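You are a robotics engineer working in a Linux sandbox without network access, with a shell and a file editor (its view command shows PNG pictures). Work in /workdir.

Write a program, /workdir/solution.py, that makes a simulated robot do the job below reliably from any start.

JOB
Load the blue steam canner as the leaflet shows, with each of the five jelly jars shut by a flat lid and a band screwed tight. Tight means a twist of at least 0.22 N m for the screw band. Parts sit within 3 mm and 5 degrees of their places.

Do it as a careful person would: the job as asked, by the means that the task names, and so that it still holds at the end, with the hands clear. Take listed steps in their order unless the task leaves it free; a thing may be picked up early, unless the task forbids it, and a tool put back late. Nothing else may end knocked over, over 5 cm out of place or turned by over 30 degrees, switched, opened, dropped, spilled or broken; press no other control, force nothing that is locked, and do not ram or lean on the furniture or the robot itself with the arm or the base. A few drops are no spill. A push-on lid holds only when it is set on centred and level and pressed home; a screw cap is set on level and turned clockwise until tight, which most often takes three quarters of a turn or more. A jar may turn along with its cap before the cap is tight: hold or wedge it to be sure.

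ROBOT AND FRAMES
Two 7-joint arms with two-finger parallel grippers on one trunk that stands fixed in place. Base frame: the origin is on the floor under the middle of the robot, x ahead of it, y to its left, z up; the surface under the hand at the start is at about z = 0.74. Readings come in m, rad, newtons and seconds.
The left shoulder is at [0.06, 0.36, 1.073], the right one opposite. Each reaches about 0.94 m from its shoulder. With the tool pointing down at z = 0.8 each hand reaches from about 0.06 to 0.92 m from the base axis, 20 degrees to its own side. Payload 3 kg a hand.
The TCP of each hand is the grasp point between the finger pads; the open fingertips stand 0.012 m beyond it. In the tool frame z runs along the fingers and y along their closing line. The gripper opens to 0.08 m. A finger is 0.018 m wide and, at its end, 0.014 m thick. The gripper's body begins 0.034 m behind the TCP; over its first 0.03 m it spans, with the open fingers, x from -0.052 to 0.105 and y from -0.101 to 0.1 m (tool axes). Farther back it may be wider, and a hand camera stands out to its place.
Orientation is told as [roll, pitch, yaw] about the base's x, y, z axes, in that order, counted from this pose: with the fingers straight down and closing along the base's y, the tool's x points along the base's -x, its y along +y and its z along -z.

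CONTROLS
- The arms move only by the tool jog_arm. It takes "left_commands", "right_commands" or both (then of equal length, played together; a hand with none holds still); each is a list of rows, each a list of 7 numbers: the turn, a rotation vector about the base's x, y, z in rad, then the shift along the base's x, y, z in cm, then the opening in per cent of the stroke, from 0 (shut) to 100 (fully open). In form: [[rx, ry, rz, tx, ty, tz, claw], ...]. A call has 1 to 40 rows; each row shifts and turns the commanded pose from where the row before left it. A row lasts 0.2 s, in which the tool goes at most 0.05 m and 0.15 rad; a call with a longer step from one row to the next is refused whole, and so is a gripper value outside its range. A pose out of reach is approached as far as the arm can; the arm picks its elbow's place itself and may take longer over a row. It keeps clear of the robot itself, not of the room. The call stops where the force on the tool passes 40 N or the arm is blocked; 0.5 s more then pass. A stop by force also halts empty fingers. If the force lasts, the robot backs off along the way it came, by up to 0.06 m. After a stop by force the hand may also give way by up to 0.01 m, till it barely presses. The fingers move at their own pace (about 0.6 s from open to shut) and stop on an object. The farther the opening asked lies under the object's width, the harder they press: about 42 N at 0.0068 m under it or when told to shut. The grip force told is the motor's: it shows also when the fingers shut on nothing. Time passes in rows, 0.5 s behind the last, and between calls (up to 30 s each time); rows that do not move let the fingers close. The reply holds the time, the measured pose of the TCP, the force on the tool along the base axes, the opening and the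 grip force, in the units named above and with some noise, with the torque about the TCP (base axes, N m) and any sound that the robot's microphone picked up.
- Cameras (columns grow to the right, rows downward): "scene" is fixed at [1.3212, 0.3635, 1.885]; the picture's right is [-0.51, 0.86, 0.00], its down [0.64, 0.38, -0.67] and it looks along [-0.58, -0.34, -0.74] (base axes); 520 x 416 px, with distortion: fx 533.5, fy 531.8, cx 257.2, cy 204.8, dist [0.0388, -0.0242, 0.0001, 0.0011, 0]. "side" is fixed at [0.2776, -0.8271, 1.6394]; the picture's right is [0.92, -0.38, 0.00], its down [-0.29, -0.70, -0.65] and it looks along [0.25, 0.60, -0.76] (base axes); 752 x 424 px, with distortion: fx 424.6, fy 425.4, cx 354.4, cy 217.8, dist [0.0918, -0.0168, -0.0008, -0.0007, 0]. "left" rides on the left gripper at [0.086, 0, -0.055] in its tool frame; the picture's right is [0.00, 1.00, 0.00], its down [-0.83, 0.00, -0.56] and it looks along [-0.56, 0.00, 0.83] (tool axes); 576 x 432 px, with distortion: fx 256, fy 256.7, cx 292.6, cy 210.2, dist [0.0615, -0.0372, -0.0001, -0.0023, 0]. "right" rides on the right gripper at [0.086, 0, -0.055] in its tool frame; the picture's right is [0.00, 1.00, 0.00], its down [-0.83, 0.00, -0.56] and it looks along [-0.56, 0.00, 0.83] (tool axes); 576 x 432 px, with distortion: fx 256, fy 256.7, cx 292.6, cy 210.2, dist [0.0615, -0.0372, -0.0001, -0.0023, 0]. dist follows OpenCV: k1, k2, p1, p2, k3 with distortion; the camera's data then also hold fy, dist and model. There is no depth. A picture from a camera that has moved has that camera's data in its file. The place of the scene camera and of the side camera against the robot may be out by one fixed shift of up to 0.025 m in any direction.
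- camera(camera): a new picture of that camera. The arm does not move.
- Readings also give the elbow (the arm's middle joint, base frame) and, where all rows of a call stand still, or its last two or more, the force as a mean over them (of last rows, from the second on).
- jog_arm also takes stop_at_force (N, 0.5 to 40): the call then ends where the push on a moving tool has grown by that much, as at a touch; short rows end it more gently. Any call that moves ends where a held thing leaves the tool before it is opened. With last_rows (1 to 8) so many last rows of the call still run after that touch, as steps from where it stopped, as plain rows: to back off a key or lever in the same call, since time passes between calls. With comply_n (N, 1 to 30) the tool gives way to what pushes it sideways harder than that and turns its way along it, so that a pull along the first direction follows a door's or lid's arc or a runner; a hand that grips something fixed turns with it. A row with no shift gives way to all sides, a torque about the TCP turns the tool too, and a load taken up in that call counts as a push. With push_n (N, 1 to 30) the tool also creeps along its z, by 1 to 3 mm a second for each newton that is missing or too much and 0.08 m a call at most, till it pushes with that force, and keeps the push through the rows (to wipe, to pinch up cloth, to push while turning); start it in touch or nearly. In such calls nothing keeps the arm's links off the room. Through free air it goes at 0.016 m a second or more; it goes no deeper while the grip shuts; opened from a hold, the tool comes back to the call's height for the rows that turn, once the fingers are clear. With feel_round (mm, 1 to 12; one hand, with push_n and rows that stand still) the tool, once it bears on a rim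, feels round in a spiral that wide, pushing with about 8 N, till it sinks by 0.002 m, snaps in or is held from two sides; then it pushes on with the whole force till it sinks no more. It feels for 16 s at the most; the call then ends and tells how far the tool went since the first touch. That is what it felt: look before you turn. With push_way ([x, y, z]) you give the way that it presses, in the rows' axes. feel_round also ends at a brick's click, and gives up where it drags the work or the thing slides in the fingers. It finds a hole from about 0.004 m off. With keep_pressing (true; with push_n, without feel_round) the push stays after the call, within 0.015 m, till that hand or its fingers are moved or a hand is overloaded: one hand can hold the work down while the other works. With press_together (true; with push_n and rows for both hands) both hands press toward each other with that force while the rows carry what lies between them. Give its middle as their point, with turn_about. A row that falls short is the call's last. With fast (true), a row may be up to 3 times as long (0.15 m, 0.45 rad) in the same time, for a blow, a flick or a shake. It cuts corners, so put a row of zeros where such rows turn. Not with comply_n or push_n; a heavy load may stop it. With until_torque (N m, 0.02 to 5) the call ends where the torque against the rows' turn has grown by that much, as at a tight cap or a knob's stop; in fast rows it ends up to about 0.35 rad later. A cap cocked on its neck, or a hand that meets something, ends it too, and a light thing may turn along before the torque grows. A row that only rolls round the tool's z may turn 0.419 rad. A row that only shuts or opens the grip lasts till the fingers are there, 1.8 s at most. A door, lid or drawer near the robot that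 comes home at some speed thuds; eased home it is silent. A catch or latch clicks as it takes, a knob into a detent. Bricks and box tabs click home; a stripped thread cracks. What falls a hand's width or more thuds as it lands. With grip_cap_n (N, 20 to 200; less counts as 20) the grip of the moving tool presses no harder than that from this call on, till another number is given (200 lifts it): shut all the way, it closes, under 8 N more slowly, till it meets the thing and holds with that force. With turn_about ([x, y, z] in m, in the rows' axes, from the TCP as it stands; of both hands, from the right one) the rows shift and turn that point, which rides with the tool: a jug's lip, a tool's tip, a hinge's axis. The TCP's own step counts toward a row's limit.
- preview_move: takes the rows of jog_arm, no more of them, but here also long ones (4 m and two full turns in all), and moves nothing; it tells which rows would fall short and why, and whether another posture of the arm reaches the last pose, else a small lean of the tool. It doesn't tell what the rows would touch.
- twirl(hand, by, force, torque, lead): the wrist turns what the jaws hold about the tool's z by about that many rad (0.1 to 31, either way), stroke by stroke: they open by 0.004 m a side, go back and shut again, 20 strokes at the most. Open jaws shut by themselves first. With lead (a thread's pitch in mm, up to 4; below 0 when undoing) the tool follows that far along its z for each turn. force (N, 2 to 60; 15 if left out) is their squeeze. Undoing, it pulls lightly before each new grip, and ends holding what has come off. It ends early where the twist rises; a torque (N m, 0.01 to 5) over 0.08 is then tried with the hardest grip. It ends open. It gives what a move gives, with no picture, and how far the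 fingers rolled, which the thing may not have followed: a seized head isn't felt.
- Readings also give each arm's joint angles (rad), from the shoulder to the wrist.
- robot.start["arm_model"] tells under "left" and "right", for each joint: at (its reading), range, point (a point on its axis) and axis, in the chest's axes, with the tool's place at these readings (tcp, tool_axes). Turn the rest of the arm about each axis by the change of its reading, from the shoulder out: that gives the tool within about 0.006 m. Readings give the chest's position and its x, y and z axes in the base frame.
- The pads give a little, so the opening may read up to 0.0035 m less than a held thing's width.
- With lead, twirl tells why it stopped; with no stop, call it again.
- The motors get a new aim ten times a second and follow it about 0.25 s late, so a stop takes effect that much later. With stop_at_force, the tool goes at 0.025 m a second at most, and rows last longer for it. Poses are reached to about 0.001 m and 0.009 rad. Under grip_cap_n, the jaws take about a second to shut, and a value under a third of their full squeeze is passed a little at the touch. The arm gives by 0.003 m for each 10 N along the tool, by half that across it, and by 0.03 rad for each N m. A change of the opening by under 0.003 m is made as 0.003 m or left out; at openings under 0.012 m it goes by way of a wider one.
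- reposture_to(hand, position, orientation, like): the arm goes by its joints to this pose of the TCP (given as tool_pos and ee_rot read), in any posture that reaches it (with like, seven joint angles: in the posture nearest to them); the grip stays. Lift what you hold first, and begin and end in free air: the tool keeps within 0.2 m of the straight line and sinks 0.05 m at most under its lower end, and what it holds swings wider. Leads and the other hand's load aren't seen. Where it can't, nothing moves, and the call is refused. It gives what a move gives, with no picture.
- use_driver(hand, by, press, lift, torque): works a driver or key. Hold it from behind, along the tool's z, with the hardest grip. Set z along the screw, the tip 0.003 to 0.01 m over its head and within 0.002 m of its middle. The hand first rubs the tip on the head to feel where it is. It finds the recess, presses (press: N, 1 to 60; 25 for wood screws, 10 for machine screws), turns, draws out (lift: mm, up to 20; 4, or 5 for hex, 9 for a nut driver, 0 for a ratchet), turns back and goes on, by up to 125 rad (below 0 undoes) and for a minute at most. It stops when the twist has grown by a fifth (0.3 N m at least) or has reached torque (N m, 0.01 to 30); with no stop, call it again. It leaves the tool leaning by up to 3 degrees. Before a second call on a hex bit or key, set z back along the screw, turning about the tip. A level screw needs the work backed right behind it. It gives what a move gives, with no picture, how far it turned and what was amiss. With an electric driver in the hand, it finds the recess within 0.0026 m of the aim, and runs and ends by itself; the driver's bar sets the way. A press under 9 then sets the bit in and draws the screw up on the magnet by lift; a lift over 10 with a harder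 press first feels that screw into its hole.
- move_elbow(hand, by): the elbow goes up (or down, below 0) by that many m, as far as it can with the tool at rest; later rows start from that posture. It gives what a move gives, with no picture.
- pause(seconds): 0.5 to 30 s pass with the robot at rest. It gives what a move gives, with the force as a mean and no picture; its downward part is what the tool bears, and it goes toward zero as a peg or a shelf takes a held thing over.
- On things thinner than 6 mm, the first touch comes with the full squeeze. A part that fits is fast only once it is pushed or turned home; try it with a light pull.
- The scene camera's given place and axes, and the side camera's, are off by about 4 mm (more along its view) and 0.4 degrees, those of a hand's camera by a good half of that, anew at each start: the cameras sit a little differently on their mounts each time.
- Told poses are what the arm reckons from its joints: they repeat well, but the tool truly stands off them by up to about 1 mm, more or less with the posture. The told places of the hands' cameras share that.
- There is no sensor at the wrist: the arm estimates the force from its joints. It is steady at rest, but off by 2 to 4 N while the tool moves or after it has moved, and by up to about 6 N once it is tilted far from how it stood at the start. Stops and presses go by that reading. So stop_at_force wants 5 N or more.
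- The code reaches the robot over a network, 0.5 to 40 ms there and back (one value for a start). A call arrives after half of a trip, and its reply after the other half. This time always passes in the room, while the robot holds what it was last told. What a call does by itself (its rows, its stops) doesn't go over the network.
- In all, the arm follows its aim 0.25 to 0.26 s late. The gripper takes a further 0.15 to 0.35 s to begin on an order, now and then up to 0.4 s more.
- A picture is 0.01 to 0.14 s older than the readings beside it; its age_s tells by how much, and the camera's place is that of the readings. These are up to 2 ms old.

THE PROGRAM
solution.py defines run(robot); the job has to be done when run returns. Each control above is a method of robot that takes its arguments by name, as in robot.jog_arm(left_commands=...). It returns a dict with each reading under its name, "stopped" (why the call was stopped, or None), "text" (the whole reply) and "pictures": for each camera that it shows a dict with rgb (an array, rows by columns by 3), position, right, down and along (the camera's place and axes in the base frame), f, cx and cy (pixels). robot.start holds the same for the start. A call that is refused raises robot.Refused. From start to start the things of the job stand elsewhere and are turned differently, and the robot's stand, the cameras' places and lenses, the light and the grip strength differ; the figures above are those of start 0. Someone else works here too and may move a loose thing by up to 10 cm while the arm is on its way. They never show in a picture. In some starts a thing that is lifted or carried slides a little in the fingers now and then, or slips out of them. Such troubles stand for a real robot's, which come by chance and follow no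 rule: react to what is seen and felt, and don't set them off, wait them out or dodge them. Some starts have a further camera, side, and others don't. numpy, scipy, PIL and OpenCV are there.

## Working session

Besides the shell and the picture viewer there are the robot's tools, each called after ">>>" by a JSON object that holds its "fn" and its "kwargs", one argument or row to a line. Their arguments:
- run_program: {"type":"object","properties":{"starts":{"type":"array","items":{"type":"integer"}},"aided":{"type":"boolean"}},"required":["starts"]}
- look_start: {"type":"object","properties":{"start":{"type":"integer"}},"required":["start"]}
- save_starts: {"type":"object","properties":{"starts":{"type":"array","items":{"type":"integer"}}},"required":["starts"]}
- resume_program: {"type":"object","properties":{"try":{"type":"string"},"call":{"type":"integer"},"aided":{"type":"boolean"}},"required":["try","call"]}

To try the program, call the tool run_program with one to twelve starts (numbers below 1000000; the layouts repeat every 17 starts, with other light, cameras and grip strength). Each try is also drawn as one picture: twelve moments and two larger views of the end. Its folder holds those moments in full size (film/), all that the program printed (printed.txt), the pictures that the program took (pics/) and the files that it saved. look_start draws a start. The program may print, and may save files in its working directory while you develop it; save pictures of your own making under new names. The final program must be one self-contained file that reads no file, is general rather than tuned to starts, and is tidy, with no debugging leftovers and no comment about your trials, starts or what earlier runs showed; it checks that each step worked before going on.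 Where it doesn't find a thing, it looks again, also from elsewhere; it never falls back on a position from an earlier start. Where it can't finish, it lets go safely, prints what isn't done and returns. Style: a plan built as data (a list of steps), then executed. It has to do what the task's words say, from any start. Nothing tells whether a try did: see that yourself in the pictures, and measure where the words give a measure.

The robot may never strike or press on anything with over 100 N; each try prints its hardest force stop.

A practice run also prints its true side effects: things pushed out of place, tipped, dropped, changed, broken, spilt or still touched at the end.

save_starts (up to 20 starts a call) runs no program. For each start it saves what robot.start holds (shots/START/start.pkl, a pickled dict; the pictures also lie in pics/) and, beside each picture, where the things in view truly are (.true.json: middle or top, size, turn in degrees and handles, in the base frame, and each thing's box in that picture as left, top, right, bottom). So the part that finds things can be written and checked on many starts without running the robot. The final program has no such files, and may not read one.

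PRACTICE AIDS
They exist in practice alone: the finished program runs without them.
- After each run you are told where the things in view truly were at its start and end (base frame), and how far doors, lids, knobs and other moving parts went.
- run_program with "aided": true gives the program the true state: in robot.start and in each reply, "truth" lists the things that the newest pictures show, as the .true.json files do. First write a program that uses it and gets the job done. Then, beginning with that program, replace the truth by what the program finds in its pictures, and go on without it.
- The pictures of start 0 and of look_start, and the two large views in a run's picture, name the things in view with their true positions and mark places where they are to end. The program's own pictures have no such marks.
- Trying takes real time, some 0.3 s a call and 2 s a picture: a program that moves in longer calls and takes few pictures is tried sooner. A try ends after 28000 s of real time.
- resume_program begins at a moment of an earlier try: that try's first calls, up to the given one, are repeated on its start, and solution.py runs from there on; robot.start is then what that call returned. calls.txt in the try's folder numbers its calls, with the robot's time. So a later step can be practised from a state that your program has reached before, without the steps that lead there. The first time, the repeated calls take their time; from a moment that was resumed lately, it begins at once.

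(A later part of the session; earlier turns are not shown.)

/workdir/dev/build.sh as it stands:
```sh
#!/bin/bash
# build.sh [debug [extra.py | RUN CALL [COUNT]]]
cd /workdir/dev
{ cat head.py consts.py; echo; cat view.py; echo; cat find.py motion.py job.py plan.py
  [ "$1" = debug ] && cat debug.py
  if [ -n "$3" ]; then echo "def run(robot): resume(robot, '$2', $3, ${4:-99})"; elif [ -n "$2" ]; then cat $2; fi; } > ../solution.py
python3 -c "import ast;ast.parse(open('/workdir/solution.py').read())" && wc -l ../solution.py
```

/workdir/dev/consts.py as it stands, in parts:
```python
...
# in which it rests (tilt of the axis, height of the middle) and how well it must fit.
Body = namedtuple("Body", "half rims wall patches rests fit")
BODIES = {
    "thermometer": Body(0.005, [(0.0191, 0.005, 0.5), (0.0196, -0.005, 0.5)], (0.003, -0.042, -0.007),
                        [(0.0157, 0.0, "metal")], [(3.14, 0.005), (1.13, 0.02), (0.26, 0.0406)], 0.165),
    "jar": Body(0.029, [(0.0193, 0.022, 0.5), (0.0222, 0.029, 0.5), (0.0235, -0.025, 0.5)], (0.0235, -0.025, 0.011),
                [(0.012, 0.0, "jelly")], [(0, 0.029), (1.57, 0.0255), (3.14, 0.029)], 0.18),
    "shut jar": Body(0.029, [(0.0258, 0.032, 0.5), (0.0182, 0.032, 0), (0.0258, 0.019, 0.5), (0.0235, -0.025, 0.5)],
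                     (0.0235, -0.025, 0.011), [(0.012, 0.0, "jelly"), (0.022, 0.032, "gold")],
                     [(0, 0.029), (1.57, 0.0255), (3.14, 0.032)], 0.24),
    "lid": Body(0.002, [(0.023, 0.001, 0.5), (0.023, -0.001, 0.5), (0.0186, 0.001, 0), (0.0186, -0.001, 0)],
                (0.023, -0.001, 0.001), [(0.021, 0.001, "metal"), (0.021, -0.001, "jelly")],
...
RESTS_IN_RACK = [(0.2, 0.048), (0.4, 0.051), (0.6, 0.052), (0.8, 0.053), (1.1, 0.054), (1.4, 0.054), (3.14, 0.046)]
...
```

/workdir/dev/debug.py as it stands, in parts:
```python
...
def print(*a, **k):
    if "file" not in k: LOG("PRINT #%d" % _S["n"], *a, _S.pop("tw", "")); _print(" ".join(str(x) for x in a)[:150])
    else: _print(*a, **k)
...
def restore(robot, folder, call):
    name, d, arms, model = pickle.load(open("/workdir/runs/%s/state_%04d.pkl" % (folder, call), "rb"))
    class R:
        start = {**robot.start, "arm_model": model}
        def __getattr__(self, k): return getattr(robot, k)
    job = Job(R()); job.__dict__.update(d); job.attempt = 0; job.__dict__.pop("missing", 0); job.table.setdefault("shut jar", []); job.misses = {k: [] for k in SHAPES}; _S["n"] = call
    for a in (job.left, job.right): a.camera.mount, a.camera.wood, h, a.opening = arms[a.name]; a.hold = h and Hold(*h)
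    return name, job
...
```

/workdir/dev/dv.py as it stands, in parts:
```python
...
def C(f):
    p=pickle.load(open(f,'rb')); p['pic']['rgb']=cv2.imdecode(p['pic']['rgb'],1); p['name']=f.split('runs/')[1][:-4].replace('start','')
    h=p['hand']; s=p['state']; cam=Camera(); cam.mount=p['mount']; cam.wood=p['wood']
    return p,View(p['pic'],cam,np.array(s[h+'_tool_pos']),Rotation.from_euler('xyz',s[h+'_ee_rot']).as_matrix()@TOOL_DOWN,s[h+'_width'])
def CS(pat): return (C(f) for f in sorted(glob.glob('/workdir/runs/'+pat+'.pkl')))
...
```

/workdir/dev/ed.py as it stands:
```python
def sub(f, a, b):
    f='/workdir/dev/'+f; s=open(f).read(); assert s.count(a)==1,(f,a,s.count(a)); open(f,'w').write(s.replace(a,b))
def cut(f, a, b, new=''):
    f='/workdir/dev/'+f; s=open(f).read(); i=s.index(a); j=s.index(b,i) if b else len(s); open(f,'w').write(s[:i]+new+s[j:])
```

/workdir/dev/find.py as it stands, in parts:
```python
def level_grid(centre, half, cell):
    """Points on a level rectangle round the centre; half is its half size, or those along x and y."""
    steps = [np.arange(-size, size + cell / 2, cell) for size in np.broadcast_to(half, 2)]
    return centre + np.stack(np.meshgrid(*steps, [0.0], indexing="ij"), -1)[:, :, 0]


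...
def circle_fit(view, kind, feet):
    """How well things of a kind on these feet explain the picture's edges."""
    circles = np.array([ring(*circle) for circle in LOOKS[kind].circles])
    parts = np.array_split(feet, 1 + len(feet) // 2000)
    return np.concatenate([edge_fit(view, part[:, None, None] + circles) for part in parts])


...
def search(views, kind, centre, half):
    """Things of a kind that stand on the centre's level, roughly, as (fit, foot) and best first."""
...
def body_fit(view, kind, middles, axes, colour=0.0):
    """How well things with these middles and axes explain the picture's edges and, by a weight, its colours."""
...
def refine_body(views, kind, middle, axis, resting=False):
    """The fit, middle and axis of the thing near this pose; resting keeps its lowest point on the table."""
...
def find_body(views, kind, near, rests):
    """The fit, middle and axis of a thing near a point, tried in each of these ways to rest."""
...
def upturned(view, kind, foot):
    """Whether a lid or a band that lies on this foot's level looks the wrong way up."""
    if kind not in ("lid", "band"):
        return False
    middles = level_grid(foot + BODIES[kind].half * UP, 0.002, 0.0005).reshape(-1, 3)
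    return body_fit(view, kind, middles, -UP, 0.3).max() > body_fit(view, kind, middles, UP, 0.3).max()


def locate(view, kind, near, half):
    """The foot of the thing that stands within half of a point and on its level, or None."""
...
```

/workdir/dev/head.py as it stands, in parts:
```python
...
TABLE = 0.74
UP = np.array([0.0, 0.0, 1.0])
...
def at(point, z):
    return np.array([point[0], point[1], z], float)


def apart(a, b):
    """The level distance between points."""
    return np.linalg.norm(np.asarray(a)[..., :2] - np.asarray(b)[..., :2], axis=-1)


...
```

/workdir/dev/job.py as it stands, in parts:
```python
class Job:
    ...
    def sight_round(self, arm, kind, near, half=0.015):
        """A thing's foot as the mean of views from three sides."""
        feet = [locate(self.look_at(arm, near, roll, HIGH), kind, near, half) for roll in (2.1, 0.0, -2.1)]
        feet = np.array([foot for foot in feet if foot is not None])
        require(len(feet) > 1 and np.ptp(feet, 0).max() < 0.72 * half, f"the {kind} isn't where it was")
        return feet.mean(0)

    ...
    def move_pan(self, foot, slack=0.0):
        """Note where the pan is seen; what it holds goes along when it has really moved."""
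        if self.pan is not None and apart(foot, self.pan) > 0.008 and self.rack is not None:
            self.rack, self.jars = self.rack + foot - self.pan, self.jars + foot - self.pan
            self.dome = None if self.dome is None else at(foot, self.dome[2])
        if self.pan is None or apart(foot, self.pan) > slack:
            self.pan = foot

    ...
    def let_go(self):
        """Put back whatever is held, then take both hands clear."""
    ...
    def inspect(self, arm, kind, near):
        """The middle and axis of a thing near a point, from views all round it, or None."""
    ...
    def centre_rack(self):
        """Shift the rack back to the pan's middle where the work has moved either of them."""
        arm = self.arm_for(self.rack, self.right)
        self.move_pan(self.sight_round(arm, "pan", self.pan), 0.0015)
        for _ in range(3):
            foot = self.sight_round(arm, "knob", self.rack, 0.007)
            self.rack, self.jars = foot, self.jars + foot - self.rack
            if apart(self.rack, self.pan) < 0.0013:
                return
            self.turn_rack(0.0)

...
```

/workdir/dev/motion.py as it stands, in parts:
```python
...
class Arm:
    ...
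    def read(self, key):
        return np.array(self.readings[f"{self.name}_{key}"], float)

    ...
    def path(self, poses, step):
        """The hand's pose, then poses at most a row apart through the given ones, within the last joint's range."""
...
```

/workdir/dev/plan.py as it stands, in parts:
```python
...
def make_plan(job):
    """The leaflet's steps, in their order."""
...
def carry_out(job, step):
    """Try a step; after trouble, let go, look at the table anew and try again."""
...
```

```bash
cd /workdir/dev; cat > t56.py <<'E'
from dv import *
import re
from multiprocessing import Pool
cases=[]
for run,nums in (('072_start609',(619,669,718,768)),('042_start76',(351,398,577)),('043_start76',(350,561)),('044_start76',(566,614)),('045_start97',(767,819,961)),('047_start97',(845,907)),('045_start74',(238,286)),('051_start212',(165,)),('038_start68',(102,))):
    L=open(f'/workdir/runs/{run}/log.txt').read()
    for n in nums:
        m=re.search(rf'#{n} find_body (.*?jar) (\S+) \[(.*?)\] tilt (\S+)',L)
        cases.append((run,n,m[1],float(m[2]),np.array(m[3].split(),float),float(m[4])))
OLD=dict(BODIES)
b=OLD['shut jar']
VAR={'old':b,
     'patch':b._replace(patches=b.patches+[(0.012,-0.029,'jelly')]),
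     'patch+rim':b._replace(patches=b.patches+[(0.012,-0.029,'jelly')],rims=b.rims+[(0.0255,-0.029,0)]),
     'rim':b._replace(rims=b.rims+[(0.0255,-0.029,0)])}
def one(c):
    run,n,kind,fit,mid,tilt=c
    fs=[f for f in sorted(glob.glob(f'/workdir/runs/{run}/c*inspect.pkl')) if n-10<=int(os.path.basename(f)[1:5])<=n]
    vs=[C(f)[1] for f in fs]; out=f'{run} {n} {kind} {len(vs)} views was {fit} {tilt}: '
    for name,body in VAR.items():
        if kind!='shut jar' and name!='old': continue
        BODIES['shut jar']=body
        f,m,a=find_body(vs,kind,at(mid+[.005,-.004,0],TABLE),RESTS_IN_RACK if mid[2]>.78 else BODIES[kind].rests)
        g=refine_body(vs,kind,m,-a)
        col=lambda m,a:np.mean([body_fit(v,kind,m[None],a,.2) for v in vs])
        out+=f'\n    {name:10s} fit {f:.2f} {m.round(4)} axis {a.round(2)} col {col(m,a):.2f} flipped {col(*g[1:]):.2f}'
    return out
with Pool(8) as p: print('\n'.join(p.map(one,cases)))
E
nproc; time python3 t56.py
```

```text
2
072_start609 619 shut jar 4 views was 0.42 2.4: 
    old        fit 0.42 [ 0.559  -0.0252  0.7712] axis [ 0.02 -0.03  1.  ] col 0.62 flipped 0.53
    patch      fit 0.36 [ 0.5598 -0.0262  0.772 ] axis [ 0.  0. -1.] col 0.73 flipped 0.62
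    patch+rim  fit 0.49 [ 0.5598 -0.0262  0.772 ] axis [ 0.  0. -1.] col 0.86 flipped 0.62
    rim        fit 0.49 [ 0.5598 -0.0262  0.772 ] axis [ 0.  0. -1.] col 0.68 flipped 0.62
072_start609 669 shut jar 4 views was 0.4 3.0: 
    old        fit 0.40 [0.5723 0.1051 0.7712] axis [ 0.05 -0.    1.  ] col 0.59 flipped 0.51
    patch      fit 0.32 [0.5736 0.1046 0.772 ] axis [ 0.  0. -1.] col 0.69 flipped 0.60
    patch+rim  fit 0.44 [0.5736 0.1046 0.772 ] axis [ 0.  0. -1.] col 0.81 flipped 0.60
    rim        fit 0.44 [0.5736 0.1046 0.772 ] axis [ 0.  0. -1.] col 0.63 flipped 0.60
072_start609 718 shut jar 4 views was 0.41 2.9: 
    old        fit 0.41 [0.5713 0.1048 0.771 ] axis [ 0.04 -0.03  1.  ] col 0.59 flipped 0.50
    patch      fit 0.32 [0.5731 0.1076 0.774 ] axis [-0.04  0.07 -1.  ] col 0.70 flipped 0.59
    patch+rim  fit 0.45 [0.5726 0.1038 0.772 ] axis [ 0.  0. -1.] col 0.82 flipped 0.59
    rim        fit 0.45 [0.5726 0.1038 0.772 ] axis [ 0.  0. -1.] col 0.64 flipped 0.59
072_start609 768 shut jar 4 views was 0.4 3.4: 
    old        fit 0.40 [0.5723 0.1053 0.7715] axis [ 0.02 -0.06  1.  ] col 0.59 flipped 0.53
    patch      fit 0.33 [0.5736 0.1078 0.7746] axis [-0.03  0.1  -0.99] col 0.71 flipped 0.58
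    patch+rim  fit 0.46 [0.5731 0.1041 0.772 ] axis [ 0.  0. -1.] col 0.83 flipped 0.59
    rim        fit 0.46 [0.5731 0.1041 0.772 ] axis [ 0.  0. -1.] col 0.65 flipped 0.59
042_start76 351 shut jar 4 views was 0.41 88.6: 
    old        fit 0.41 [ 0.5371 -0.0769  0.7653] axis [-0.49 -0.87  0.03] col 0.65 flipped 0.43
    patch      fit 0.41 [ 0.5371 -0.0769  0.7653] axis [-0.49 -0.87  0.03] col 0.65 flipped 0.43
    patch+rim  fit 0.44 [ 0.5374 -0.0766  0.7657] axis [-0.49 -0.87  0.01] col 0.70 flipped 0.45
    rim        fit 0.44 [ 0.5374 -0.0766  0.7657] axis [-0.49 -0.87  0.01] col 0.71 flipped 0.45
042_start76 398 shut jar 4 views was 0.46 89.3: 
    old        fit 0.46 [0.5016 0.0394 0.7656] axis [-0.83 -0.56  0.01] col 0.70 flipped 0.48
    patch      fit 0.46 [0.5016 0.0394 0.7655] axis [-0.83 -0.56  0.01] col 0.70 flipped 0.48
    patch+rim  fit 0.50 [0.5016 0.0394 0.7657] axis [-0.83 -0.56  0.01] col 0.75 flipped 0.48
    rim        fit 0.50 [0.5016 0.0394 0.7657] axis [-0.83 -0.56  0.01] col 0.75 flipped 0.48
042_start76 577 shut jar 5 views was 0.38 77.1: 
    old        fit 0.38 [ 0.7053 -0.0276  0.785 ] axis [-0.91  0.34  0.22] col 0.63 flipped 0.32
    patch      fit 0.38 [ 0.7053 -0.0276  0.785 ] axis [-0.91  0.34  0.22] col 0.64 flipped 0.32
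    patch+rim  fit 0.39 [ 0.7053 -0.0278  0.785 ] axis [-0.91  0.34  0.22] col 0.65 flipped 0.36
    rim        fit 0.39 [ 0.7053 -0.0278  0.785 ] axis [-0.91  0.34  0.22] col 0.65 flipped 0.36
043_start76 350 shut jar 5 views was 0.34 77.5: 
    old        fit 0.34 [ 0.7733 -0.076   0.785 ] axis [ 0.66 -0.72  0.22] col 0.58 flipped 0.36
    patch      fit 0.28 [ 0.7728 -0.0755  0.788 ] axis [ 0.66 -0.73  0.17] col 0.51 flipped 0.37
    patch+rim  fit 0.36 [ 0.7733 -0.076   0.785 ] axis [ 0.66 -0.72  0.22] col 0.59 flipped 0.38
    rim        fit 0.36 [ 0.7733 -0.076   0.785 ] axis [ 0.66 -0.72  0.22] col 0.59 flipped 0.38
043_start76 561 shut jar 4 views was 0.45 89.1: 
    old        fit 0.45 [0.5306 0.0599 0.7655] axis [0.82 0.57 0.02] col 0.73 flipped 0.42
    patch      fit 0.44 [0.5306 0.0599 0.7654] axis [0.82 0.57 0.02] col 0.73 flipped 0.42
    patch+rim  fit 0.47 [0.5304 0.0599 0.7657] axis [0.82 0.57 0.01] col 0.76 flipped 0.44
    rim        fit 0.47 [0.5304 0.0599 0.7657] axis [0.82 0.57 0.01] col 0.76 flipped 0.44
044_start76 566 shut jar 4 views was 0.44 89.5: 
    old        fit 0.44 [0.5286 0.1766 0.7656] axis [ 0.38 -0.92  0.01] col 0.75 flipped 0.43
    patch      fit 0.44 [0.5286 0.1766 0.7656] axis [ 0.38 -0.92  0.01] col 0.75 flipped 0.43
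    patch+rim  fit 0.47 [0.5286 0.1769 0.7657] axis [ 0.39 -0.92  0.  ] col 0.80 flipped 0.45
    rim        fit 0.48 [0.5286 0.1769 0.7658] axis [ 0.39 -0.92  0.  ] col 0.80 flipped 0.45
044_start76 614 shut jar 4 views was 0.45 87.5: 
    old        fit 0.45 [0.5138 0.0474 0.7649] axis [-0.81 -0.59  0.05] col 0.67 flipped 0.49
    patch      fit 0.45 [0.5138 0.0474 0.7648] axis [-0.81 -0.59  0.05] col 0.67 flipped 0.49
    patch+rim  fit 0.49 [0.5146 0.0479 0.7657] axis [-0.81 -0.59  0.01] col 0.73 flipped 0.48
    rim        fit 0.49 [0.5146 0.0479 0.7657] axis [-0.81 -0.59  0.01] col 0.73 flipped 0.48
045_start97 767 shut jar 5 views was 0.3 73.2: 
    old        fit 0.30 [ 0.7034 -0.157   0.7908] axis [ 0.14 -0.95  0.27] col 0.55 flipped 0.33
    patch      fit 0.30 [ 0.7022 -0.1573  0.7918] axis [ 0.09 -0.95  0.29] col 0.55 flipped 0.34
    patch+rim  fit 0.31 [ 0.7022 -0.1573  0.7918] axis [ 0.09 -0.95  0.29] col 0.56 flipped 0.38
    rim        fit 0.31 [ 0.7022 -0.1573  0.7918] axis [ 0.09 -0.95  0.29] col 0.56 flipped 0.38
045_start97 819 shut jar 4 views was 0.19 12.8: 
    old        fit 0.18 [ 0.7071 -0.4472  0.7712] axis [-0.92  0.11  0.38] col 0.24 flipped 0.11
    patch      fit 0.18 [ 0.7071 -0.4472  0.7712] axis [-0.92  0.11  0.38] col 0.24 flipped 0.11
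    patch+rim  fit 0.12 [ 0.7116 -0.4464  0.7678] axis [-0.98  0.19  0.08] col 0.22 flipped 0.16
    rim        fit 0.12 [ 0.7116 -0.4464  0.7678] axis [-0.98  0.19  0.08] col 0.22 flipped 0.16
045_start97 961 shut jar 4 views was 0.2 82.1: 
    old        fit 0.19 [ 0.7086 -0.4414  0.7712] axis [-0.92  0.1   0.37] col 0.26 flipped 0.10
    patch      fit 0.19 [ 0.7086 -0.4414  0.7712] axis [-0.92  0.1   0.37] col 0.26 flipped 0.10
    patch+rim  fit 0.19 [ 0.7034 -0.4432  0.769 ] axis [-0.95  0.3   0.13] col 0.24 flipped 0.15
    rim        fit 0.19 [ 0.7034 -0.4432  0.769 ] axis [-0.95  0.3   0.13] col 0.24 flipped 0.15
047_start97 845 shut jar 4 views was 0.2 82.7: 
    old        fit 0.19 [ 0.7019 -0.4441  0.7722] axis [-0.93  0.36  0.1 ] col 0.24 flipped 0.13
    patch      fit 0.19 [ 0.7019 -0.4441  0.7722] axis [-0.93  0.36  0.1 ] col 0.24 flipped 0.13
    patch+rim  fit 0.19 [ 0.7019 -0.4441  0.7722] axis [-0.93  0.36  0.1 ] col 0.24 flipped 0.17
    rim        fit 0.19 [ 0.7019 -0.4441  0.7722] axis [-0.93  0.36  0.1 ] col 0.24 flipped 0.17
047_start97 907 shut jar 3 views was 0.21 93.6: 
    old        fit 0.24 [ 0.8674 -0.0824  0.7693] axis [-0.86 -0.49 -0.11] col 0.24 flipped 0.03
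    patch      fit 0.24 [ 0.8674 -0.0824  0.7693] axis [-0.86 -0.49 -0.11] col 0.24 flipped 0.04
    patch+rim  fit 0.24 [ 0.8674 -0.0824  0.7693] axis [-0.86 -0.49 -0.11] col 0.24 flipped 0.13
    rim        fit 0.24 [ 0.8674 -0.0824  0.7693] axis [-0.86 -0.49 -0.11] col 0.24 flipped 0.13
045_start74 238 jar 4 views was 0.32 90.1: 
    old        fit 0.32 [0.5885 0.1179 0.7662] axis [-1.   -0.01  0.  ] col 0.52 flipped 0.44
045_start74 286 jar 4 views was 0.29 90.1: 
    old        fit 0.29 [0.5888 0.1059 0.7657] axis [-1.   -0.01 -0.  ] col 0.49 flipped 0.43
051_start212 165 jar 4 views was 0.34 89.7: 
    old        fit 0.34 [ 0.4605 -0.0626  0.7655] axis [-0.86 -0.51  0.  ] col 0.53 flipped 0.45
038_start68 102 jar 4 views was 0.31 90.1: 
    old        fit 0.30 [0.36   0.3492 0.7657] axis [-0.83 -0.55 -0.  ] col 0.50 flipped 0.42
real	7m21.323s
user	13m52.613s
sys	0m38.262s
```

```bash
cd /workdir/dev; cp consts.py consts_v13.py; cp find.py find_v13.py; cp job.py job_v13.py; python3 - <<'E'
from ed import *
sub('consts.py','''    "jar": Body(0.029, [(0.0193, 0.022, 0.5), (0.0222, 0.029, 0.5), (0.0235, -0.025, 0.5)], (0.0235, -0.025, 0.011),
                [(0.012, 0.0, "jelly")], [(0, 0.029), (1.57, 0.0255), (3.14, 0.029)], 0.18),
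    "shut jar": Body(0.029, [(0.0258, 0.032, 0.5), (0.0182, 0.032, 0), (0.0258, 0.019, 0.5), (0.0235, -0.025, 0.5)],
                     (0.0235, -0.025, 0.011), [(0.012, 0.0, "jelly"), (0.022, 0.032, "gold")],
                     [(0, 0.029), (1.57, 0.0255), (3.14, 0.032)], 0.24),
''','''    "jar": Body(0.029, [(0.0193, 0.022, 0.5), (0.0222, 0.029, 0.5), *JAR_BASE], (0.0235, -0.025, 0.011),
                [(0.012, 0.0, "jelly")], [(0, 0.029), (1.57, 0.0255), (3.14, 0.029)], 0.18),
    "shut jar": Body(0.029, [(0.0258, 0.032, 0.5), (0.0182, 0.032, 0), (0.0258, 0.019, 0.5), *JAR_BASE],
                     (0.0235, -0.025, 0.011), [(0.012, 0.0, "jelly"), (0.022, 0.032, "gold"), (0.012, -0.029, "jelly")],
                     [(0, 0.029), (1.57, 0.0255), (3.14, 0.032)], 0.24),
''')
sub('consts.py','''Body = namedtuple("Body", "half rims wall patches rests fit")
''','''Body = namedtuple("Body", "half rims wall patches rests fit")
JAR_BASE = [(0.0235, -0.025, 0.5), (0.0255, -0.029, 0)]
''')
E
cat > t57.py <<'E'
from dv import *
import re
def gap(v,kind,foot):
    middles=level_grid(foot+BODIES[kind].half*UP,.002,.0005).reshape(-1,3)
    return body_fit(v,kind,middles,-UP,.3).max()-body_fit(v,kind,middles,UP,.3).max()
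out=[]
for run in sorted(glob.glob('/workdir/runs/072_start*/'))+sorted(glob.glob('/workdir/runs/069_start*/'))[:5]:
    if not os.path.exists(run+'log.txt'): continue
    L=open(run+'log.txt').read(); g=[]
    for m in re.finditer(r'#(\d+) locate jar \[(.*?)\] moved .*? fit (\S+)',L):
        f=glob.glob(run+'c%04d_*.pkl'%int(m[1]))
        if not f: continue
        p,v=C(f[0]); xy=np.array(m[2].split(),float); z=.74 if f[0].endswith('approach.pkl') else .755
        g.append((round(float(gap(v,'jar',at(xy,z))),2),float(m[3]),os.path.basename(f[0])[:-4]))
    g.sort(reverse=True); print(run[-13:],len(g),g[:3],'minfit',min(x[1] for x in g) if g else None)
for pat,near in (('072_start609/c061[3579]*inspect',(.5598,-.0262)),('072_start609/c066[3579]*inspect',(.5736,.1046)),('072_start609/c060[79]*',(.5598,-.0262)),('072_start609/c065[79]*',(.5736,.1046))):
    for p,v in CS(pat):
        f=locate(v,'jar',at(near,.743),.02); print(p['name'],f if f is None else (circle_fit(v,'jar',f[None]).round(2),round(gap(v,'jar',f),2)))
E
time python3 t57.py
```

```text
072_start600/ 20 [(-0.0, 0.37, 'c0311_lid-5-on_lower'), (-0.03, 0.36, 'c0095_jar-2-in_check'), (-0.07, 0.41, 'c0241_lid-3-on_lower')] minfit 0.3
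072_start601/ 20 [(0.0, 0.38, 'c0074_jar-1-in_check'), (-0.08, 0.46, 'c0384_lid-5-on_lower'), (-0.09, 0.56, 'c0057_jar-1-in_approach')] minfit 0.35
072_start602/ 20 [(-0.04, 0.37, 'c0114_jar-3-in_check'), (-0.05, 0.42, 'c0187_lid-2-on_lower'), (-0.07, 0.38, 'c0075_jar-1-in_check')] minfit 0.26
072_start603/ 20 [(-0.03, 0.27, 'c0226_lid-3-on_lower'), (-0.04, 0.38, 'c0206_lid-2-on_lower'), (-0.06, 0.36, 'c0266_lid-5-on_lower')] minfit 0.27
072_start604/ 20 [(-0.03, 0.29, 'c0308_lid-5-on_lower'), (-0.03, 0.29, 'c0237_lid-3-on_lower'), (-0.04, 0.33, 'c0115_jar-3-in_check')] minfit 0.29
072_start605/ 20 [(-0.02, 0.36, 'c0188_lid-2-on_lower'), (-0.07, 0.35, 'c0094_jar-2-in_check'), (-0.08, 0.27, 'c0209_lid-3-on_lower')] minfit 0.27
072_start606/ 20 [(-0.04, 0.26, 'c0279_lid-5-on_lower'), (-0.05, 0.31, 'c0094_jar-2-in_check'), (-0.07, 0.35, 'c0169_lid-1-on_lower')] minfit 0.26
072_start607/ 20 [(-0.04, 0.25, 'c0282_lid-2-on_lower'), (-0.05, 0.45, 'c0357_lid-5-on_lower'), (-0.06, 0.38, 'c0242_lid-1-on_lower')] minfit 0.25
072_start608/ 20 [(-0.04, 0.29, 'c0232_lid-4-on_lower'), (-0.05, 0.34, 'c0253_lid-5-on_lower'), (-0.06, 0.29, 'c0075_jar-1-in_check')] minfit 0.23
072_start609/ 20 [(-0.05, 0.29, 'c0218_lid-2-on_lower'), (-0.08, 0.39, 'c0307_lid-5-on_lower'), (-0.08, 0.35, 'c0197_lid-1-on_lower')] minfit 0.29
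072_start610/ 20 [(-0.0, 0.4, 'c0168_lid-1-on_lower'), (-0.06, 0.31, 'c0093_jar-2-in_check'), (-0.08, 0.26, 'c0277_lid-5-on_lower')] minfit 0.26
072_start611/ 20 [(-0.04, 0.25, 'c0231_lid-4-on_lower'), (-0.05, 0.43, 'c0169_lid-1-on_lower'), (-0.06, 0.31, 'c0079_jar-2-in_approach')] minfit 0.25
072_609/c0613_band-3-t_inspect (array([0.24]), np.float64(0.31))
072_609/c0615_band-3-t_inspect None
072_609/c0617_band-3-t_inspect None
072_609/c0619_band-3-t_inspect (array([0.26]), np.float64(-0.0))
072_609/c0663_band-3-t_inspect (array([0.24]), np.float64(0.34))
072_609/c0665_band-3-t_inspect (array([0.23]), np.float64(0.08))
072_609/c0667_band-3-t_inspect None
072_609/c0669_band-3-t_inspect (array([0.23]), np.float64(0.25))
072_609/c0607_band-3-t_approach (array([0.22]), np.float64(-0.06))
072_609/c0609_band-3-t_approach (array([0.27]), np.float64(0.23))
072_609/c0657_band-3-t_approach None
072_609/c0659_band-3-t_approach (array([0.27]), np.float64(0.23))
real	0m11.064s
user	0m11.642s
sys	0m0.232s
```

```bash
cd /workdir/dev; python3 - <<'E'
from ed import *
sub('find.py','''    """Whether a lid or a band that lies on this foot's level looks the wrong way up."""
    if kind not in ("lid", "band"):
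        return False
    middles = level_grid(foot + BODIES[kind].half * UP, 0.002, 0.0005).reshape(-1, 3)
    return body_fit(view, kind, middles, -UP, 0.3).max() > body_fit(view, kind, middles, UP, 0.3).max()
''','''    """Whether a part on this foot's level looks the wrong way up; a jar's two ends look much alike."""
    if kind not in ("jar", "lid", "band"):
        return False
    middles = level_grid(foot + BODIES[kind].half * UP, 0.002, 0.0005).reshape(-1, 3)
    flipped, upright = (body_fit(view, kind, middles, axis, 0.3).max() for axis in (-UP, UP))
    return flipped > upright + 0.1 * (kind == "jar")
''')
sub('job.py','''        self.move_pan(self.sight_round(arm, "pan", self.pan), 0.0015)
''','''        seen = self.sight_round(arm, "pan", self.pan)
        self.move_pan(seen if apart(seen, self.pan) > 0.004 else (seen + self.pan) / 2)
''')
E
cat > x17.py <<'E'
def run(robot):
    name, job = restore(robot, '072_start609', 529); _S['n'] = 578
    job.pockets[job.pockets.index('screwed')] = 'lifted'; job.right.opening = 0.0
    plan = make_plan(job); i = [s.name for s in plan].index(name)
    ok = all(carry_out(job, s) for s in plan[i:i + 1]); job.let_go(); print("resumed:", ok)
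E
./build.sh debug x17.py; sed -n 575,581p ../runs/072_start609/calls.txt | cut -c1-200
for s in 600 604 606 610; do echo == $s; grep -n "PRINT" ../runs/072_start$s/log.txt | cut -c1-200; done
```

```text
1672 ../solution.py
575 986.1 s jog_arm
576 987.6 s jog_arm
577 989.1 s jog_arm
578 991.4 s jog_arm
579 992.5 s jog_arm
580 993.7 s jog_arm
581 995.0 s jog_arm
== 600
391:1655.1 PRINT #1032 thermometer into the dome: the thermometer isn't properly between the fingers 
427:1858.0 PRINT #1129 The canner is loaded. 
== 604
322:1316.0 PRINT #823 band 5 on its jar: the band isn't where it was 
434:1870.2 PRINT #1116 The canner is loaded. 
== 606
168: 483.6 PRINT #303 band 1 on its jar: the band isn't where it was 
397:1655.8 PRINT #1005 The canner is loaded. 
== 610
295:1100.5 PRINT #711 band 5 on its jar: the hand met something on its way to the band 
311:1165.3 PRINT #744 band 5 on its jar: the hand met something on its way to the band 
423:1726.5 PRINT #1063 The canner is loaded. 
```

>>> {"fn": "resume_program", "kwargs": {
  "try": "072_start609",
  "call": 578
}}

```text
start 609: the program ran to its end; ended at 1397 s after 253 calls; force stops 0; side effects: none; picture: runs/073_start609/film.png
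truly, at the start (base frame, m): canner pan middle [0.752, -0.041, 0.759], turned -94.0 degrees; jar rack middle [0.768, -0.485, 0.771], turned 62.0 degrees; small jelly jar middle [0.522, 0.449, 0.769], turned -102.0 degrees; flat sealing lid middle [0.508, -0.198, 0.76], turned -92.0 degrees; small jelly jar middle [0.645, 0.244, 0.769], turned -165.0 degrees; flat sealing lid middle [0.506, -0.261, 0.76], turned -92.0 degrees; small jelly jar middle [0.521, 0.215, 0.769], turned 76.0 degrees; flat sealing lid middle [0.503, -0.324, 0.76], turned -92.0 degrees; small jelly jar middle [0.54, 0.017, 0.769], turned 178.0 degrees; flat sealing lid middle [0.501, -0.387, 0.76], turned -92.0 degrees; small jelly jar middle [0.595, 0.13, 0.769], turned -104.0 degrees; flat sealing lid middle [0.499, -0.45, 0.76], turned -92.0 degrees; glass canner dome middle [0.907, 0.315, 0.787], turned -28.0 degrees; dial thermometer middle [0.891, -0.309, 0.763], turned 133.0 degrees; screw band middle [0.526, -0.113, 0.746], turned -65.0 degrees; screw band middle [0.592, -0.221, 0.746], turned 100.0 degrees
truly, at the end (base frame, m): canner pan middle [0.753, -0.042, 0.759], turned -94.0 degrees; jar rack middle [0.754, -0.043, 0.775], turned -110.0 degrees; small jelly jar middle [0.812, -0.025, 0.784], turned 75.0 degrees; flat sealing lid middle [0.699, -0.022, 0.813], turned 152.0 degrees; small jelly jar middle [0.718, -0.091, 0.784], turned -142.0 degrees; flat sealing lid middle [0.718, -0.091, 0.813], turned -180.0 degrees; small jelly jar middle [0.788, -0.092, 0.784], turned 13.0 degrees; flat sealing lid middle [0.755, 0.018, 0.813], turned 91.0 degrees; small jelly jar middle [0.756, 0.018, 0.784], turned -12.0 degrees; flat sealing lid middle [0.788, -0.092, 0.813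], turned -22.0 degrees; small jelly jar middle [0.699, -0.022, 0.784], turned 47.0 degrees; flat sealing lid middle [0.812, -0.025, 0.813], turned -157.0 degrees; glass canner dome middle [0.907, 0.315, 0.787], turned -28.0 degrees; dial thermometer middle [0.891, -0.309, 0.763], turned 133.0 degrees; screw band middle [0.699, -0.022, 0.81], turned -72.0 degrees; screw band middle [0.592, -0.221, 0.746], turned 100.0 degrees
band 3 tight: no shut jar is in view
solution.py:1064: UserWarning: Gimbal lock detected. Setting third angle to zero since it is not possible to uniquely determine all angles.
  arm.reach_in(meeting - axes @ middle, axes)
solution.py:1065: UserWarning: Gimbal lock detected. Setting third angle to zero since it is not possible to uniquely determine all angles.
  other.reach_in(meeting - 0.07 * facing[:, 2], facing)
band 3 tight: the shut jar isn't where it was
resumed: True
```

```bash
cd /workdir/runs; sed -n 378,405p 072_start600/log.txt | cut -c1-230; echo; sed -n 314,345p 072_start604/log.txt | cut -c1-230; echo; sed -n 160,190p 072_start606/log.txt | cut -c1-230; echo; sed -n 286,330p 072_start610/log.txt | cut -c1-230
```

```text
1589.1 #1000 lower dome -> [ 0.7607 -0.0393  0.768 ] at [ 0.7614 -0.0396  0.8562] left 0.2 
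1592.8 #1004 locate dome [ 0.7619 -0.0397] moved [ 1.2 -0.4] fit 0.51 
1592.8    cpu 0.7
1592.8 STEP #1004 thermometer into the dome
1617.7 #1018 find_loose [dome 0] -> [] 
1617.7 #1018 find_loose [rack 0] -> [] 
1617.7 #1018 find_loose [jar 0] -> [] 
1617.7 #1018 find_loose [lid 0] -> [] 
1617.7 #1018 find_loose [band 0] -> [] 
1617.7 #1018 find_loose [shut jar 0] -> [] 
1617.7 #1018 find_loose [block 1] -> [[ 0.8227 -0.2153  0.74  ]] 
1642.3 #1027 find_body thermometer 0.26 [ 0.8976 -0.2533  0.7641] tilt 178.3 
1642.3 #1027 choose [right [[ 0.8975 -0.2537  0.7756]] [ 0.8975 -0.2537  0.7756] 0.0230 0.6300] -> [0 A(0.10,0.35) A(0.10,0.35)] 
1655.1 PRINT #1032 thermometer into the dome: the thermometer isn't properly between the fingers 
1666.6    #1038 right reposture [ 0.42 -0.42  1.05] [-0.1 -0.5 -0.1  2.7 -0.1  1.  -0.1] 
1689.8 #1052 find_loose [dome 0] -> [] 
1689.8 #1052 find_loose [rack 0] -> [] 
1689.8 #1052 find_loose [jar 0] -> [] 
1689.8 #1052 find_loose [lid 0] -> [] 
1689.8 #1052 find_loose [band 0] -> [] 
1689.8 #1052 find_loose [shut jar 0] -> [] 
1689.8 #1052 find_loose [block 1] -> [[ 0.8227 -0.2153  0.74  ]] 
1694.6 #1054 locate dial NONE near [ 0.7619 -0.0397  0.768 ] 
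1699.0 #1056 locate dial NONE near [ 0.7619 -0.0397  0.768 ] 
1703.3 #1058 locate dial NONE near [ 0.7619 -0.0397  0.768 ] 
1713.7    #1062 left reposture [0.42 0.42 1.05] [-0.1 -0.6 -0.1  2.7 -0.1  1.  -0.1] 
1731.9 #1073 find_loose [dome 0] -> [] 
1731.9 #1073 find_loose [rack 0] -> [] 

1284.3 STEP #807 band 5 on its jar
1284.3 #807 serve [right lid 0.7850] -> 1 
1284.3 #807 choose [right [[ 0.688 -0.13   0.755]] [0.693  0.0454 0.8226] 0.0620 0.0000] -> [0 A(0.21,-0.00) A(0.31,-0.00)] 
1288.4 #809 locate band [ 0.6876 -0.1287] moved [-0.4  1.3] fit 0.75 
1290.0 #811 locate band NONE near [ 0.6876 -0.1287  0.74  ] 
1296.0 #813 locate band NONE near [ 0.6876 -0.1287  0.74  ] 
1300.1 #815 locate band NONE near [ 0.6876 -0.1287  0.74  ] 
1316.0 #823 find_body band 0.17 [ 0.676  -0.0857  0.771 ] tilt 95.5 
1316.0 PRINT #823 band 5 on its jar: the band isn't where it was 
1352.8 #841 find_loose [dome 1] -> [[0.8523 0.4029 0.74  ]] 
1352.8 #841 find_loose [rack 0] -> [] 
1352.8 #841 find_loose [jar 0] -> [] 
1352.8 #841 find_loose [lid 0] -> [] 
1352.8 #841 find_loose [band 1] -> [[ 0.6643 -0.0671  0.74  ]] 
1352.8 #841 find_loose [shut jar 0] -> [] 
1352.8 #841 find_loose [block 1] -> [[ 0.7723 -0.1151  0.74  ]] 
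1352.8 #841 serve [right lid 0.7850] -> 1 
1364.1 #844 locate band NONE near [0.693  0.0454 0.8076] 
1368.3 #846 locate band NONE near [0.693  0.0454 0.8076] 
1372.5 #848 locate band NONE near [0.693  0.0454 0.8076] 
1372.5 #848 choose [right [[ 0.6643 -0.0671  0.755 ]] [0.693  0.0454 0.8226] 0.0620 0.0000] -> [0 A(1.26,-0.00) A(0.31,-0.00)] 
1376.7 #850 locate band [ 0.6643 -0.067 ] moved [-0.1  0.1] fit 0.51 
1378.3 #852 locate band [ 0.6644 -0.0669] moved [0.2 0.1] fit 0.58 
1384.7 #857 grasp [right band [ 0.6644 -0.0669  0.755 ] 0.0500] ->  at [ 0.6642 -0.0667  0.7547] w 0.0505 
1391.5 #860 slide band 0.0 
1391.5 #860 locate lid [0.6916 0.046 ] moved [-1.3  0.6] fit 0.44 
1398.0    #864 right jog_arm {'stop_at_force': 6} [0.6926 0.0456 0.8224] yaw -2.83 F [ 1.1 -1.   0.6] T [0.13 0.12 0.01] w 0.0503 stopped in row 11 (right hand): the force on the tool changed by as much as was asked; the commanded
1398.0 #864 lower band -> [0.6916 0.046  0.8076] at [0.6926 0.0456 0.8224] left 0.1 
1398.0    cpu 9.7
1398.0 STEP #864 band 5 screwed down
1405.2    #865 right jog_arm {'push_n': 9, 'until_torque': 0.4} [0.6921 0.046  0.8198] yaw -0.88 F [-1.7 -0.8  7.9] T [-0.2   0.3  -0.08] w 0.0503 
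1417.5 #869 grasp [right band [0.6921 0.046  0.8198] 0.0500] ->  at [0.6921 0.046  0.8195] w 0.0503 

 453.8 STEP #287 band 1 on its jar
 453.8 #287 serve [right lid 0.7850] -> 2 
 453.8 #287 choose [right [[ 0.644 -0.122  0.755] [ 0.56  -0.25   0.755] [0.506 0.05  0.755] [ 0.544 -0.172  0.755] [ 0.55  -0.358  0.755]] [0.7327 0.0298 0.8226] 0.0620 0.0000] -> [1 A(1.05,-0.00) A(1.26,-0.00)] 
 457.1 #289 locate band [ 0.5639 -0.248 ] moved [3.9 2. ] fit 0.52 
 458.7 #291 locate band NONE near [ 0.5639 -0.248   0.74  ] 
 463.3 #293 locate band NONE near [ 0.5639 -0.248   0.74  ] 
 469.9 #295 locate band NONE near [ 0.5639 -0.248   0.74  ] 
 483.6 #303 find_body band 0.08 [ 0.5323 -0.2195  0.752 ] tilt 167.3 
 483.6 PRINT #303 band 1 on its jar: the band isn't where it was 
 518.2 #321 find_loose [dome 1] -> [[0.7862 0.4615 0.74  ]] 
 518.2 #321 find_loose [rack 0] -> [] 
 518.2 #321 find_loose [jar 0] -> [] 
 518.2 #321 find_loose [lid 0] -> [] 
 518.2 #321 find_loose [band 5] -> [[ 0.6462 -0.1205  0.74  ] [0.5062 0.0535 0.74  ] [ 0.6362 -0.3025  0.74  ] [ 0.5482 -0.1665  0.74  ] [ 0.5522 -0.3565  0.74  ]] 
 518.2 #321 find_loose [shut jar 0] -> [] 
 518.2 #321 find_loose [block 1] -> [[ 0.7202 -0.1165  0.74  ]] 
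 518.2 #321 serve [right lid 0.7850] -> 2 
 529.0 #324 locate band NONE near [0.7327 0.0298 0.8076] 
 533.2 #326 locate band NONE near [0.7327 0.0298 0.8076] 
 537.4 #328 locate band NONE near [0.7327 0.0298 0.8076] 
 537.4 #328 choose [right [[ 0.6462 -0.1205  0.755 ] [0.5062 0.0535 0.755 ] [ 0.6362 -0.3025  0.755 ] [ 0.5482 -0.1665  0.755 ] [ 0.5522 -0.3565  0.755 ]] [0.7327 0.0298 0.8226] 0.0620 0.0000] -> [4 A(0.84,-0.00) A(1.26,-0.00)] 
 541.7 #330 locate band [ 0.5537 -0.3568] moved [ 1.5 -0.3] fit 0.55 
 543.2 #332 locate band [ 0.5537 -0.357 ] moved [-0.1 -0.2] fit 0.68 
 549.6 #337 grasp [right band [ 0.5537 -0.357   0.755 ] 0.0500] ->  at [ 0.5536 -0.3571  0.7558] w 0.0505 
 557.4 #340 slide band 0.0 
 557.4 #340 locate lid [0.7329 0.0291] moved [ 0.1 -0.7] fit 0.43 
 563.8    #344 right jog_arm {'stop_at_force': 6} [0.7336 0.0291 0.8233] yaw -2.57 F [-0.8 -0.7  0.2] T [-0.29 -0.22 -0.05] w 0.0505 stopped in row 11 (right hand): the force on the tool changed by as much as was asked; the comman
 563.8 #344 lower band -> [0.7329 0.0291 0.8076] at [0.7336 0.0291 0.8233] left -0.1 
 563.8    cpu 8.6
 563.8 STEP #344 band 1 screwed down
 572.5    #345 right jog_arm {'push_n': 9, 'until_torque': 0.4} [0.7339 0.0292 0.8207] yaw -0.90 F [-1.1 -1.1 11.2] T [-0.06  0.2  -0.02] w 0.0505 

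1075.2 #693 locate knob [0.6961 0.0216] moved [-0.2 -0.4] fit 0.26 
1081.0 #698 grasp [right knob [0.6961 0.0216 0.802 ] 0.0215] ->  at [0.6955 0.0216 0.802 ] w 0.0215 
1090.5 #703 follow_rack -2 of 28 yaw 8  []
1090.5 #703 turn_rack [0.4887] ->  
1090.5 #703 serve [right lid 0.7850] -> 3 
1090.5 #703 choose [right [[ 0.596 -0.132  0.755]] [0.705  0.0784 0.8226] 0.0620 0.0000] -> [0 A(2.72,-0.00) A(0.00,-0.00)] 
1094.5 #705 locate band [ 0.5959 -0.1302] moved [-0.1  1.8] fit 0.80 
1096.1 #707 locate band [ 0.5959 -0.1305] moved [ 0.1 -0.3] fit 0.74 
1100.5    #711 right jog_arm {'stop_at_force': 7} [ 0.5957 -0.131   0.7739] yaw 2.72 F [-0.3  3.  -2.3] T [-0.35  0.09  0.07] w 0.0615 stopped in row 3 (right hand): the force on the tool changed by as much as was asked; the comma
1100.5 PRINT #711 band 5 on its jar: the hand met something on its way to the band 
1133.7 #729 find_loose [dome 1] -> [[0.873  0.3844 0.74  ]] 
1133.7 #729 find_loose [rack 0] -> [] 
1133.7 #729 find_loose [jar 0] -> [] 
1133.7 #729 find_loose [lid 0] -> [] 
1133.7 #729 find_loose [band 1] -> [[ 0.595  -0.1296  0.74  ]] 
1133.7 #729 find_loose [shut jar 0] -> [] 
1133.7 #729 find_loose [block 1] -> [[ 0.773  -0.1656  0.74  ]] 
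1133.7 #729 serve [right lid 0.7850] -> 3 
1144.7 #732 locate band NONE near [0.705  0.0784 0.8076] 
1148.9 #734 locate band NONE near [0.705  0.0784 0.8076] 
1153.1 #736 locate band NONE near [0.705  0.0784 0.8076] 
1153.1 #736 choose [right [[ 0.595  -0.1296  0.755 ]] [0.705  0.0784 0.8226] 0.0620 0.0000] -> [0 A(2.62,-0.00) A(0.00,-0.00)] 
1159.3 #738 locate band [ 0.596  -0.1302] moved [ 1.  -0.6] fit 0.82 
1160.9 #740 locate band [ 0.5959 -0.1306] moved [-0.1 -0.3] fit 0.76 
1165.3    #744 right jog_arm {'stop_at_force': 7} [ 0.5964 -0.1309  0.7739] yaw 2.62 F [-0.2  2.8 -2. ] T [-0.3  -0.03  0.09] w 0.0615 stopped in row 2 (right hand): the force on the tool changed by as much as was asked; the comma
1165.3 PRINT #744 band 5 on its jar: the hand met something on its way to the band 
1176.9    #749 right reposture [ 0.42 -0.42  1.05] [-0.1 -0.6 -0.1  2.7 -0.1  1.  -0.1] 
1200.5 #763 find_loose [dome 1] -> [[0.873  0.3864 0.74  ]] 
1200.5 #763 find_loose [rack 0] -> [] 
1200.5 #763 find_loose [jar 0] -> [] 
1200.5 #763 find_loose [lid 0] -> [] 
1200.5 #763 find_loose [band 1] -> [[ 0.595  -0.1296  0.74  ]] 
1200.5 #763 find_loose [shut jar 0] -> [] 
1200.5 #763 find_loose [block 1] -> [[ 0.773  -0.1656  0.74  ]] 
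1200.5 #763 serve [right lid 0.7850] -> 3 
1211.9 #766 locate band NONE near [0.705  0.0784 0.8076] 
1216.1 #768 locate band NONE near [0.705  0.0784 0.8076] 
1220.3 #770 locate band NONE near [0.705  0.0784 0.8076] 
1220.3 #770 choose [right [[ 0.595  -0.1296  0.755 ]] [0.705  0.0784 0.8226] 0.0620 0.0000] -> [0 A(0.42,-0.00) A(0.00,-0.00)] 
1223.5 #772 locate band [ 0.5952 -0.1302] moved [ 0.2 -0.6] fit 0.65 
1225.1 #774 locate band [ 0.5954 -0.1303] moved [ 0.1 -0.1] fit 0.84 
1231.4 #779 grasp [right band [ 0.5954 -0.1303  0.755 ] 0.0500] ->  at [ 0.5951 -0.1302  0.7551] w 0.0510 
1239.0 #782 slide band 0.0 
1239.0 #782 locate lid [0.7041 0.0799] moved [-0.9  1.5] fit 0.50 
1245.0    #786 right jog_arm {'stop_at_force': 6} [0.7039 0.0801 0.8226] yaw 3.08 F [-0.4  2.9 -1.8] T [-0.22 -0.11  0.03] w 0.0510 stopped in row 11 (right hand): the force on the tool changed by as much as was asked; the command
```

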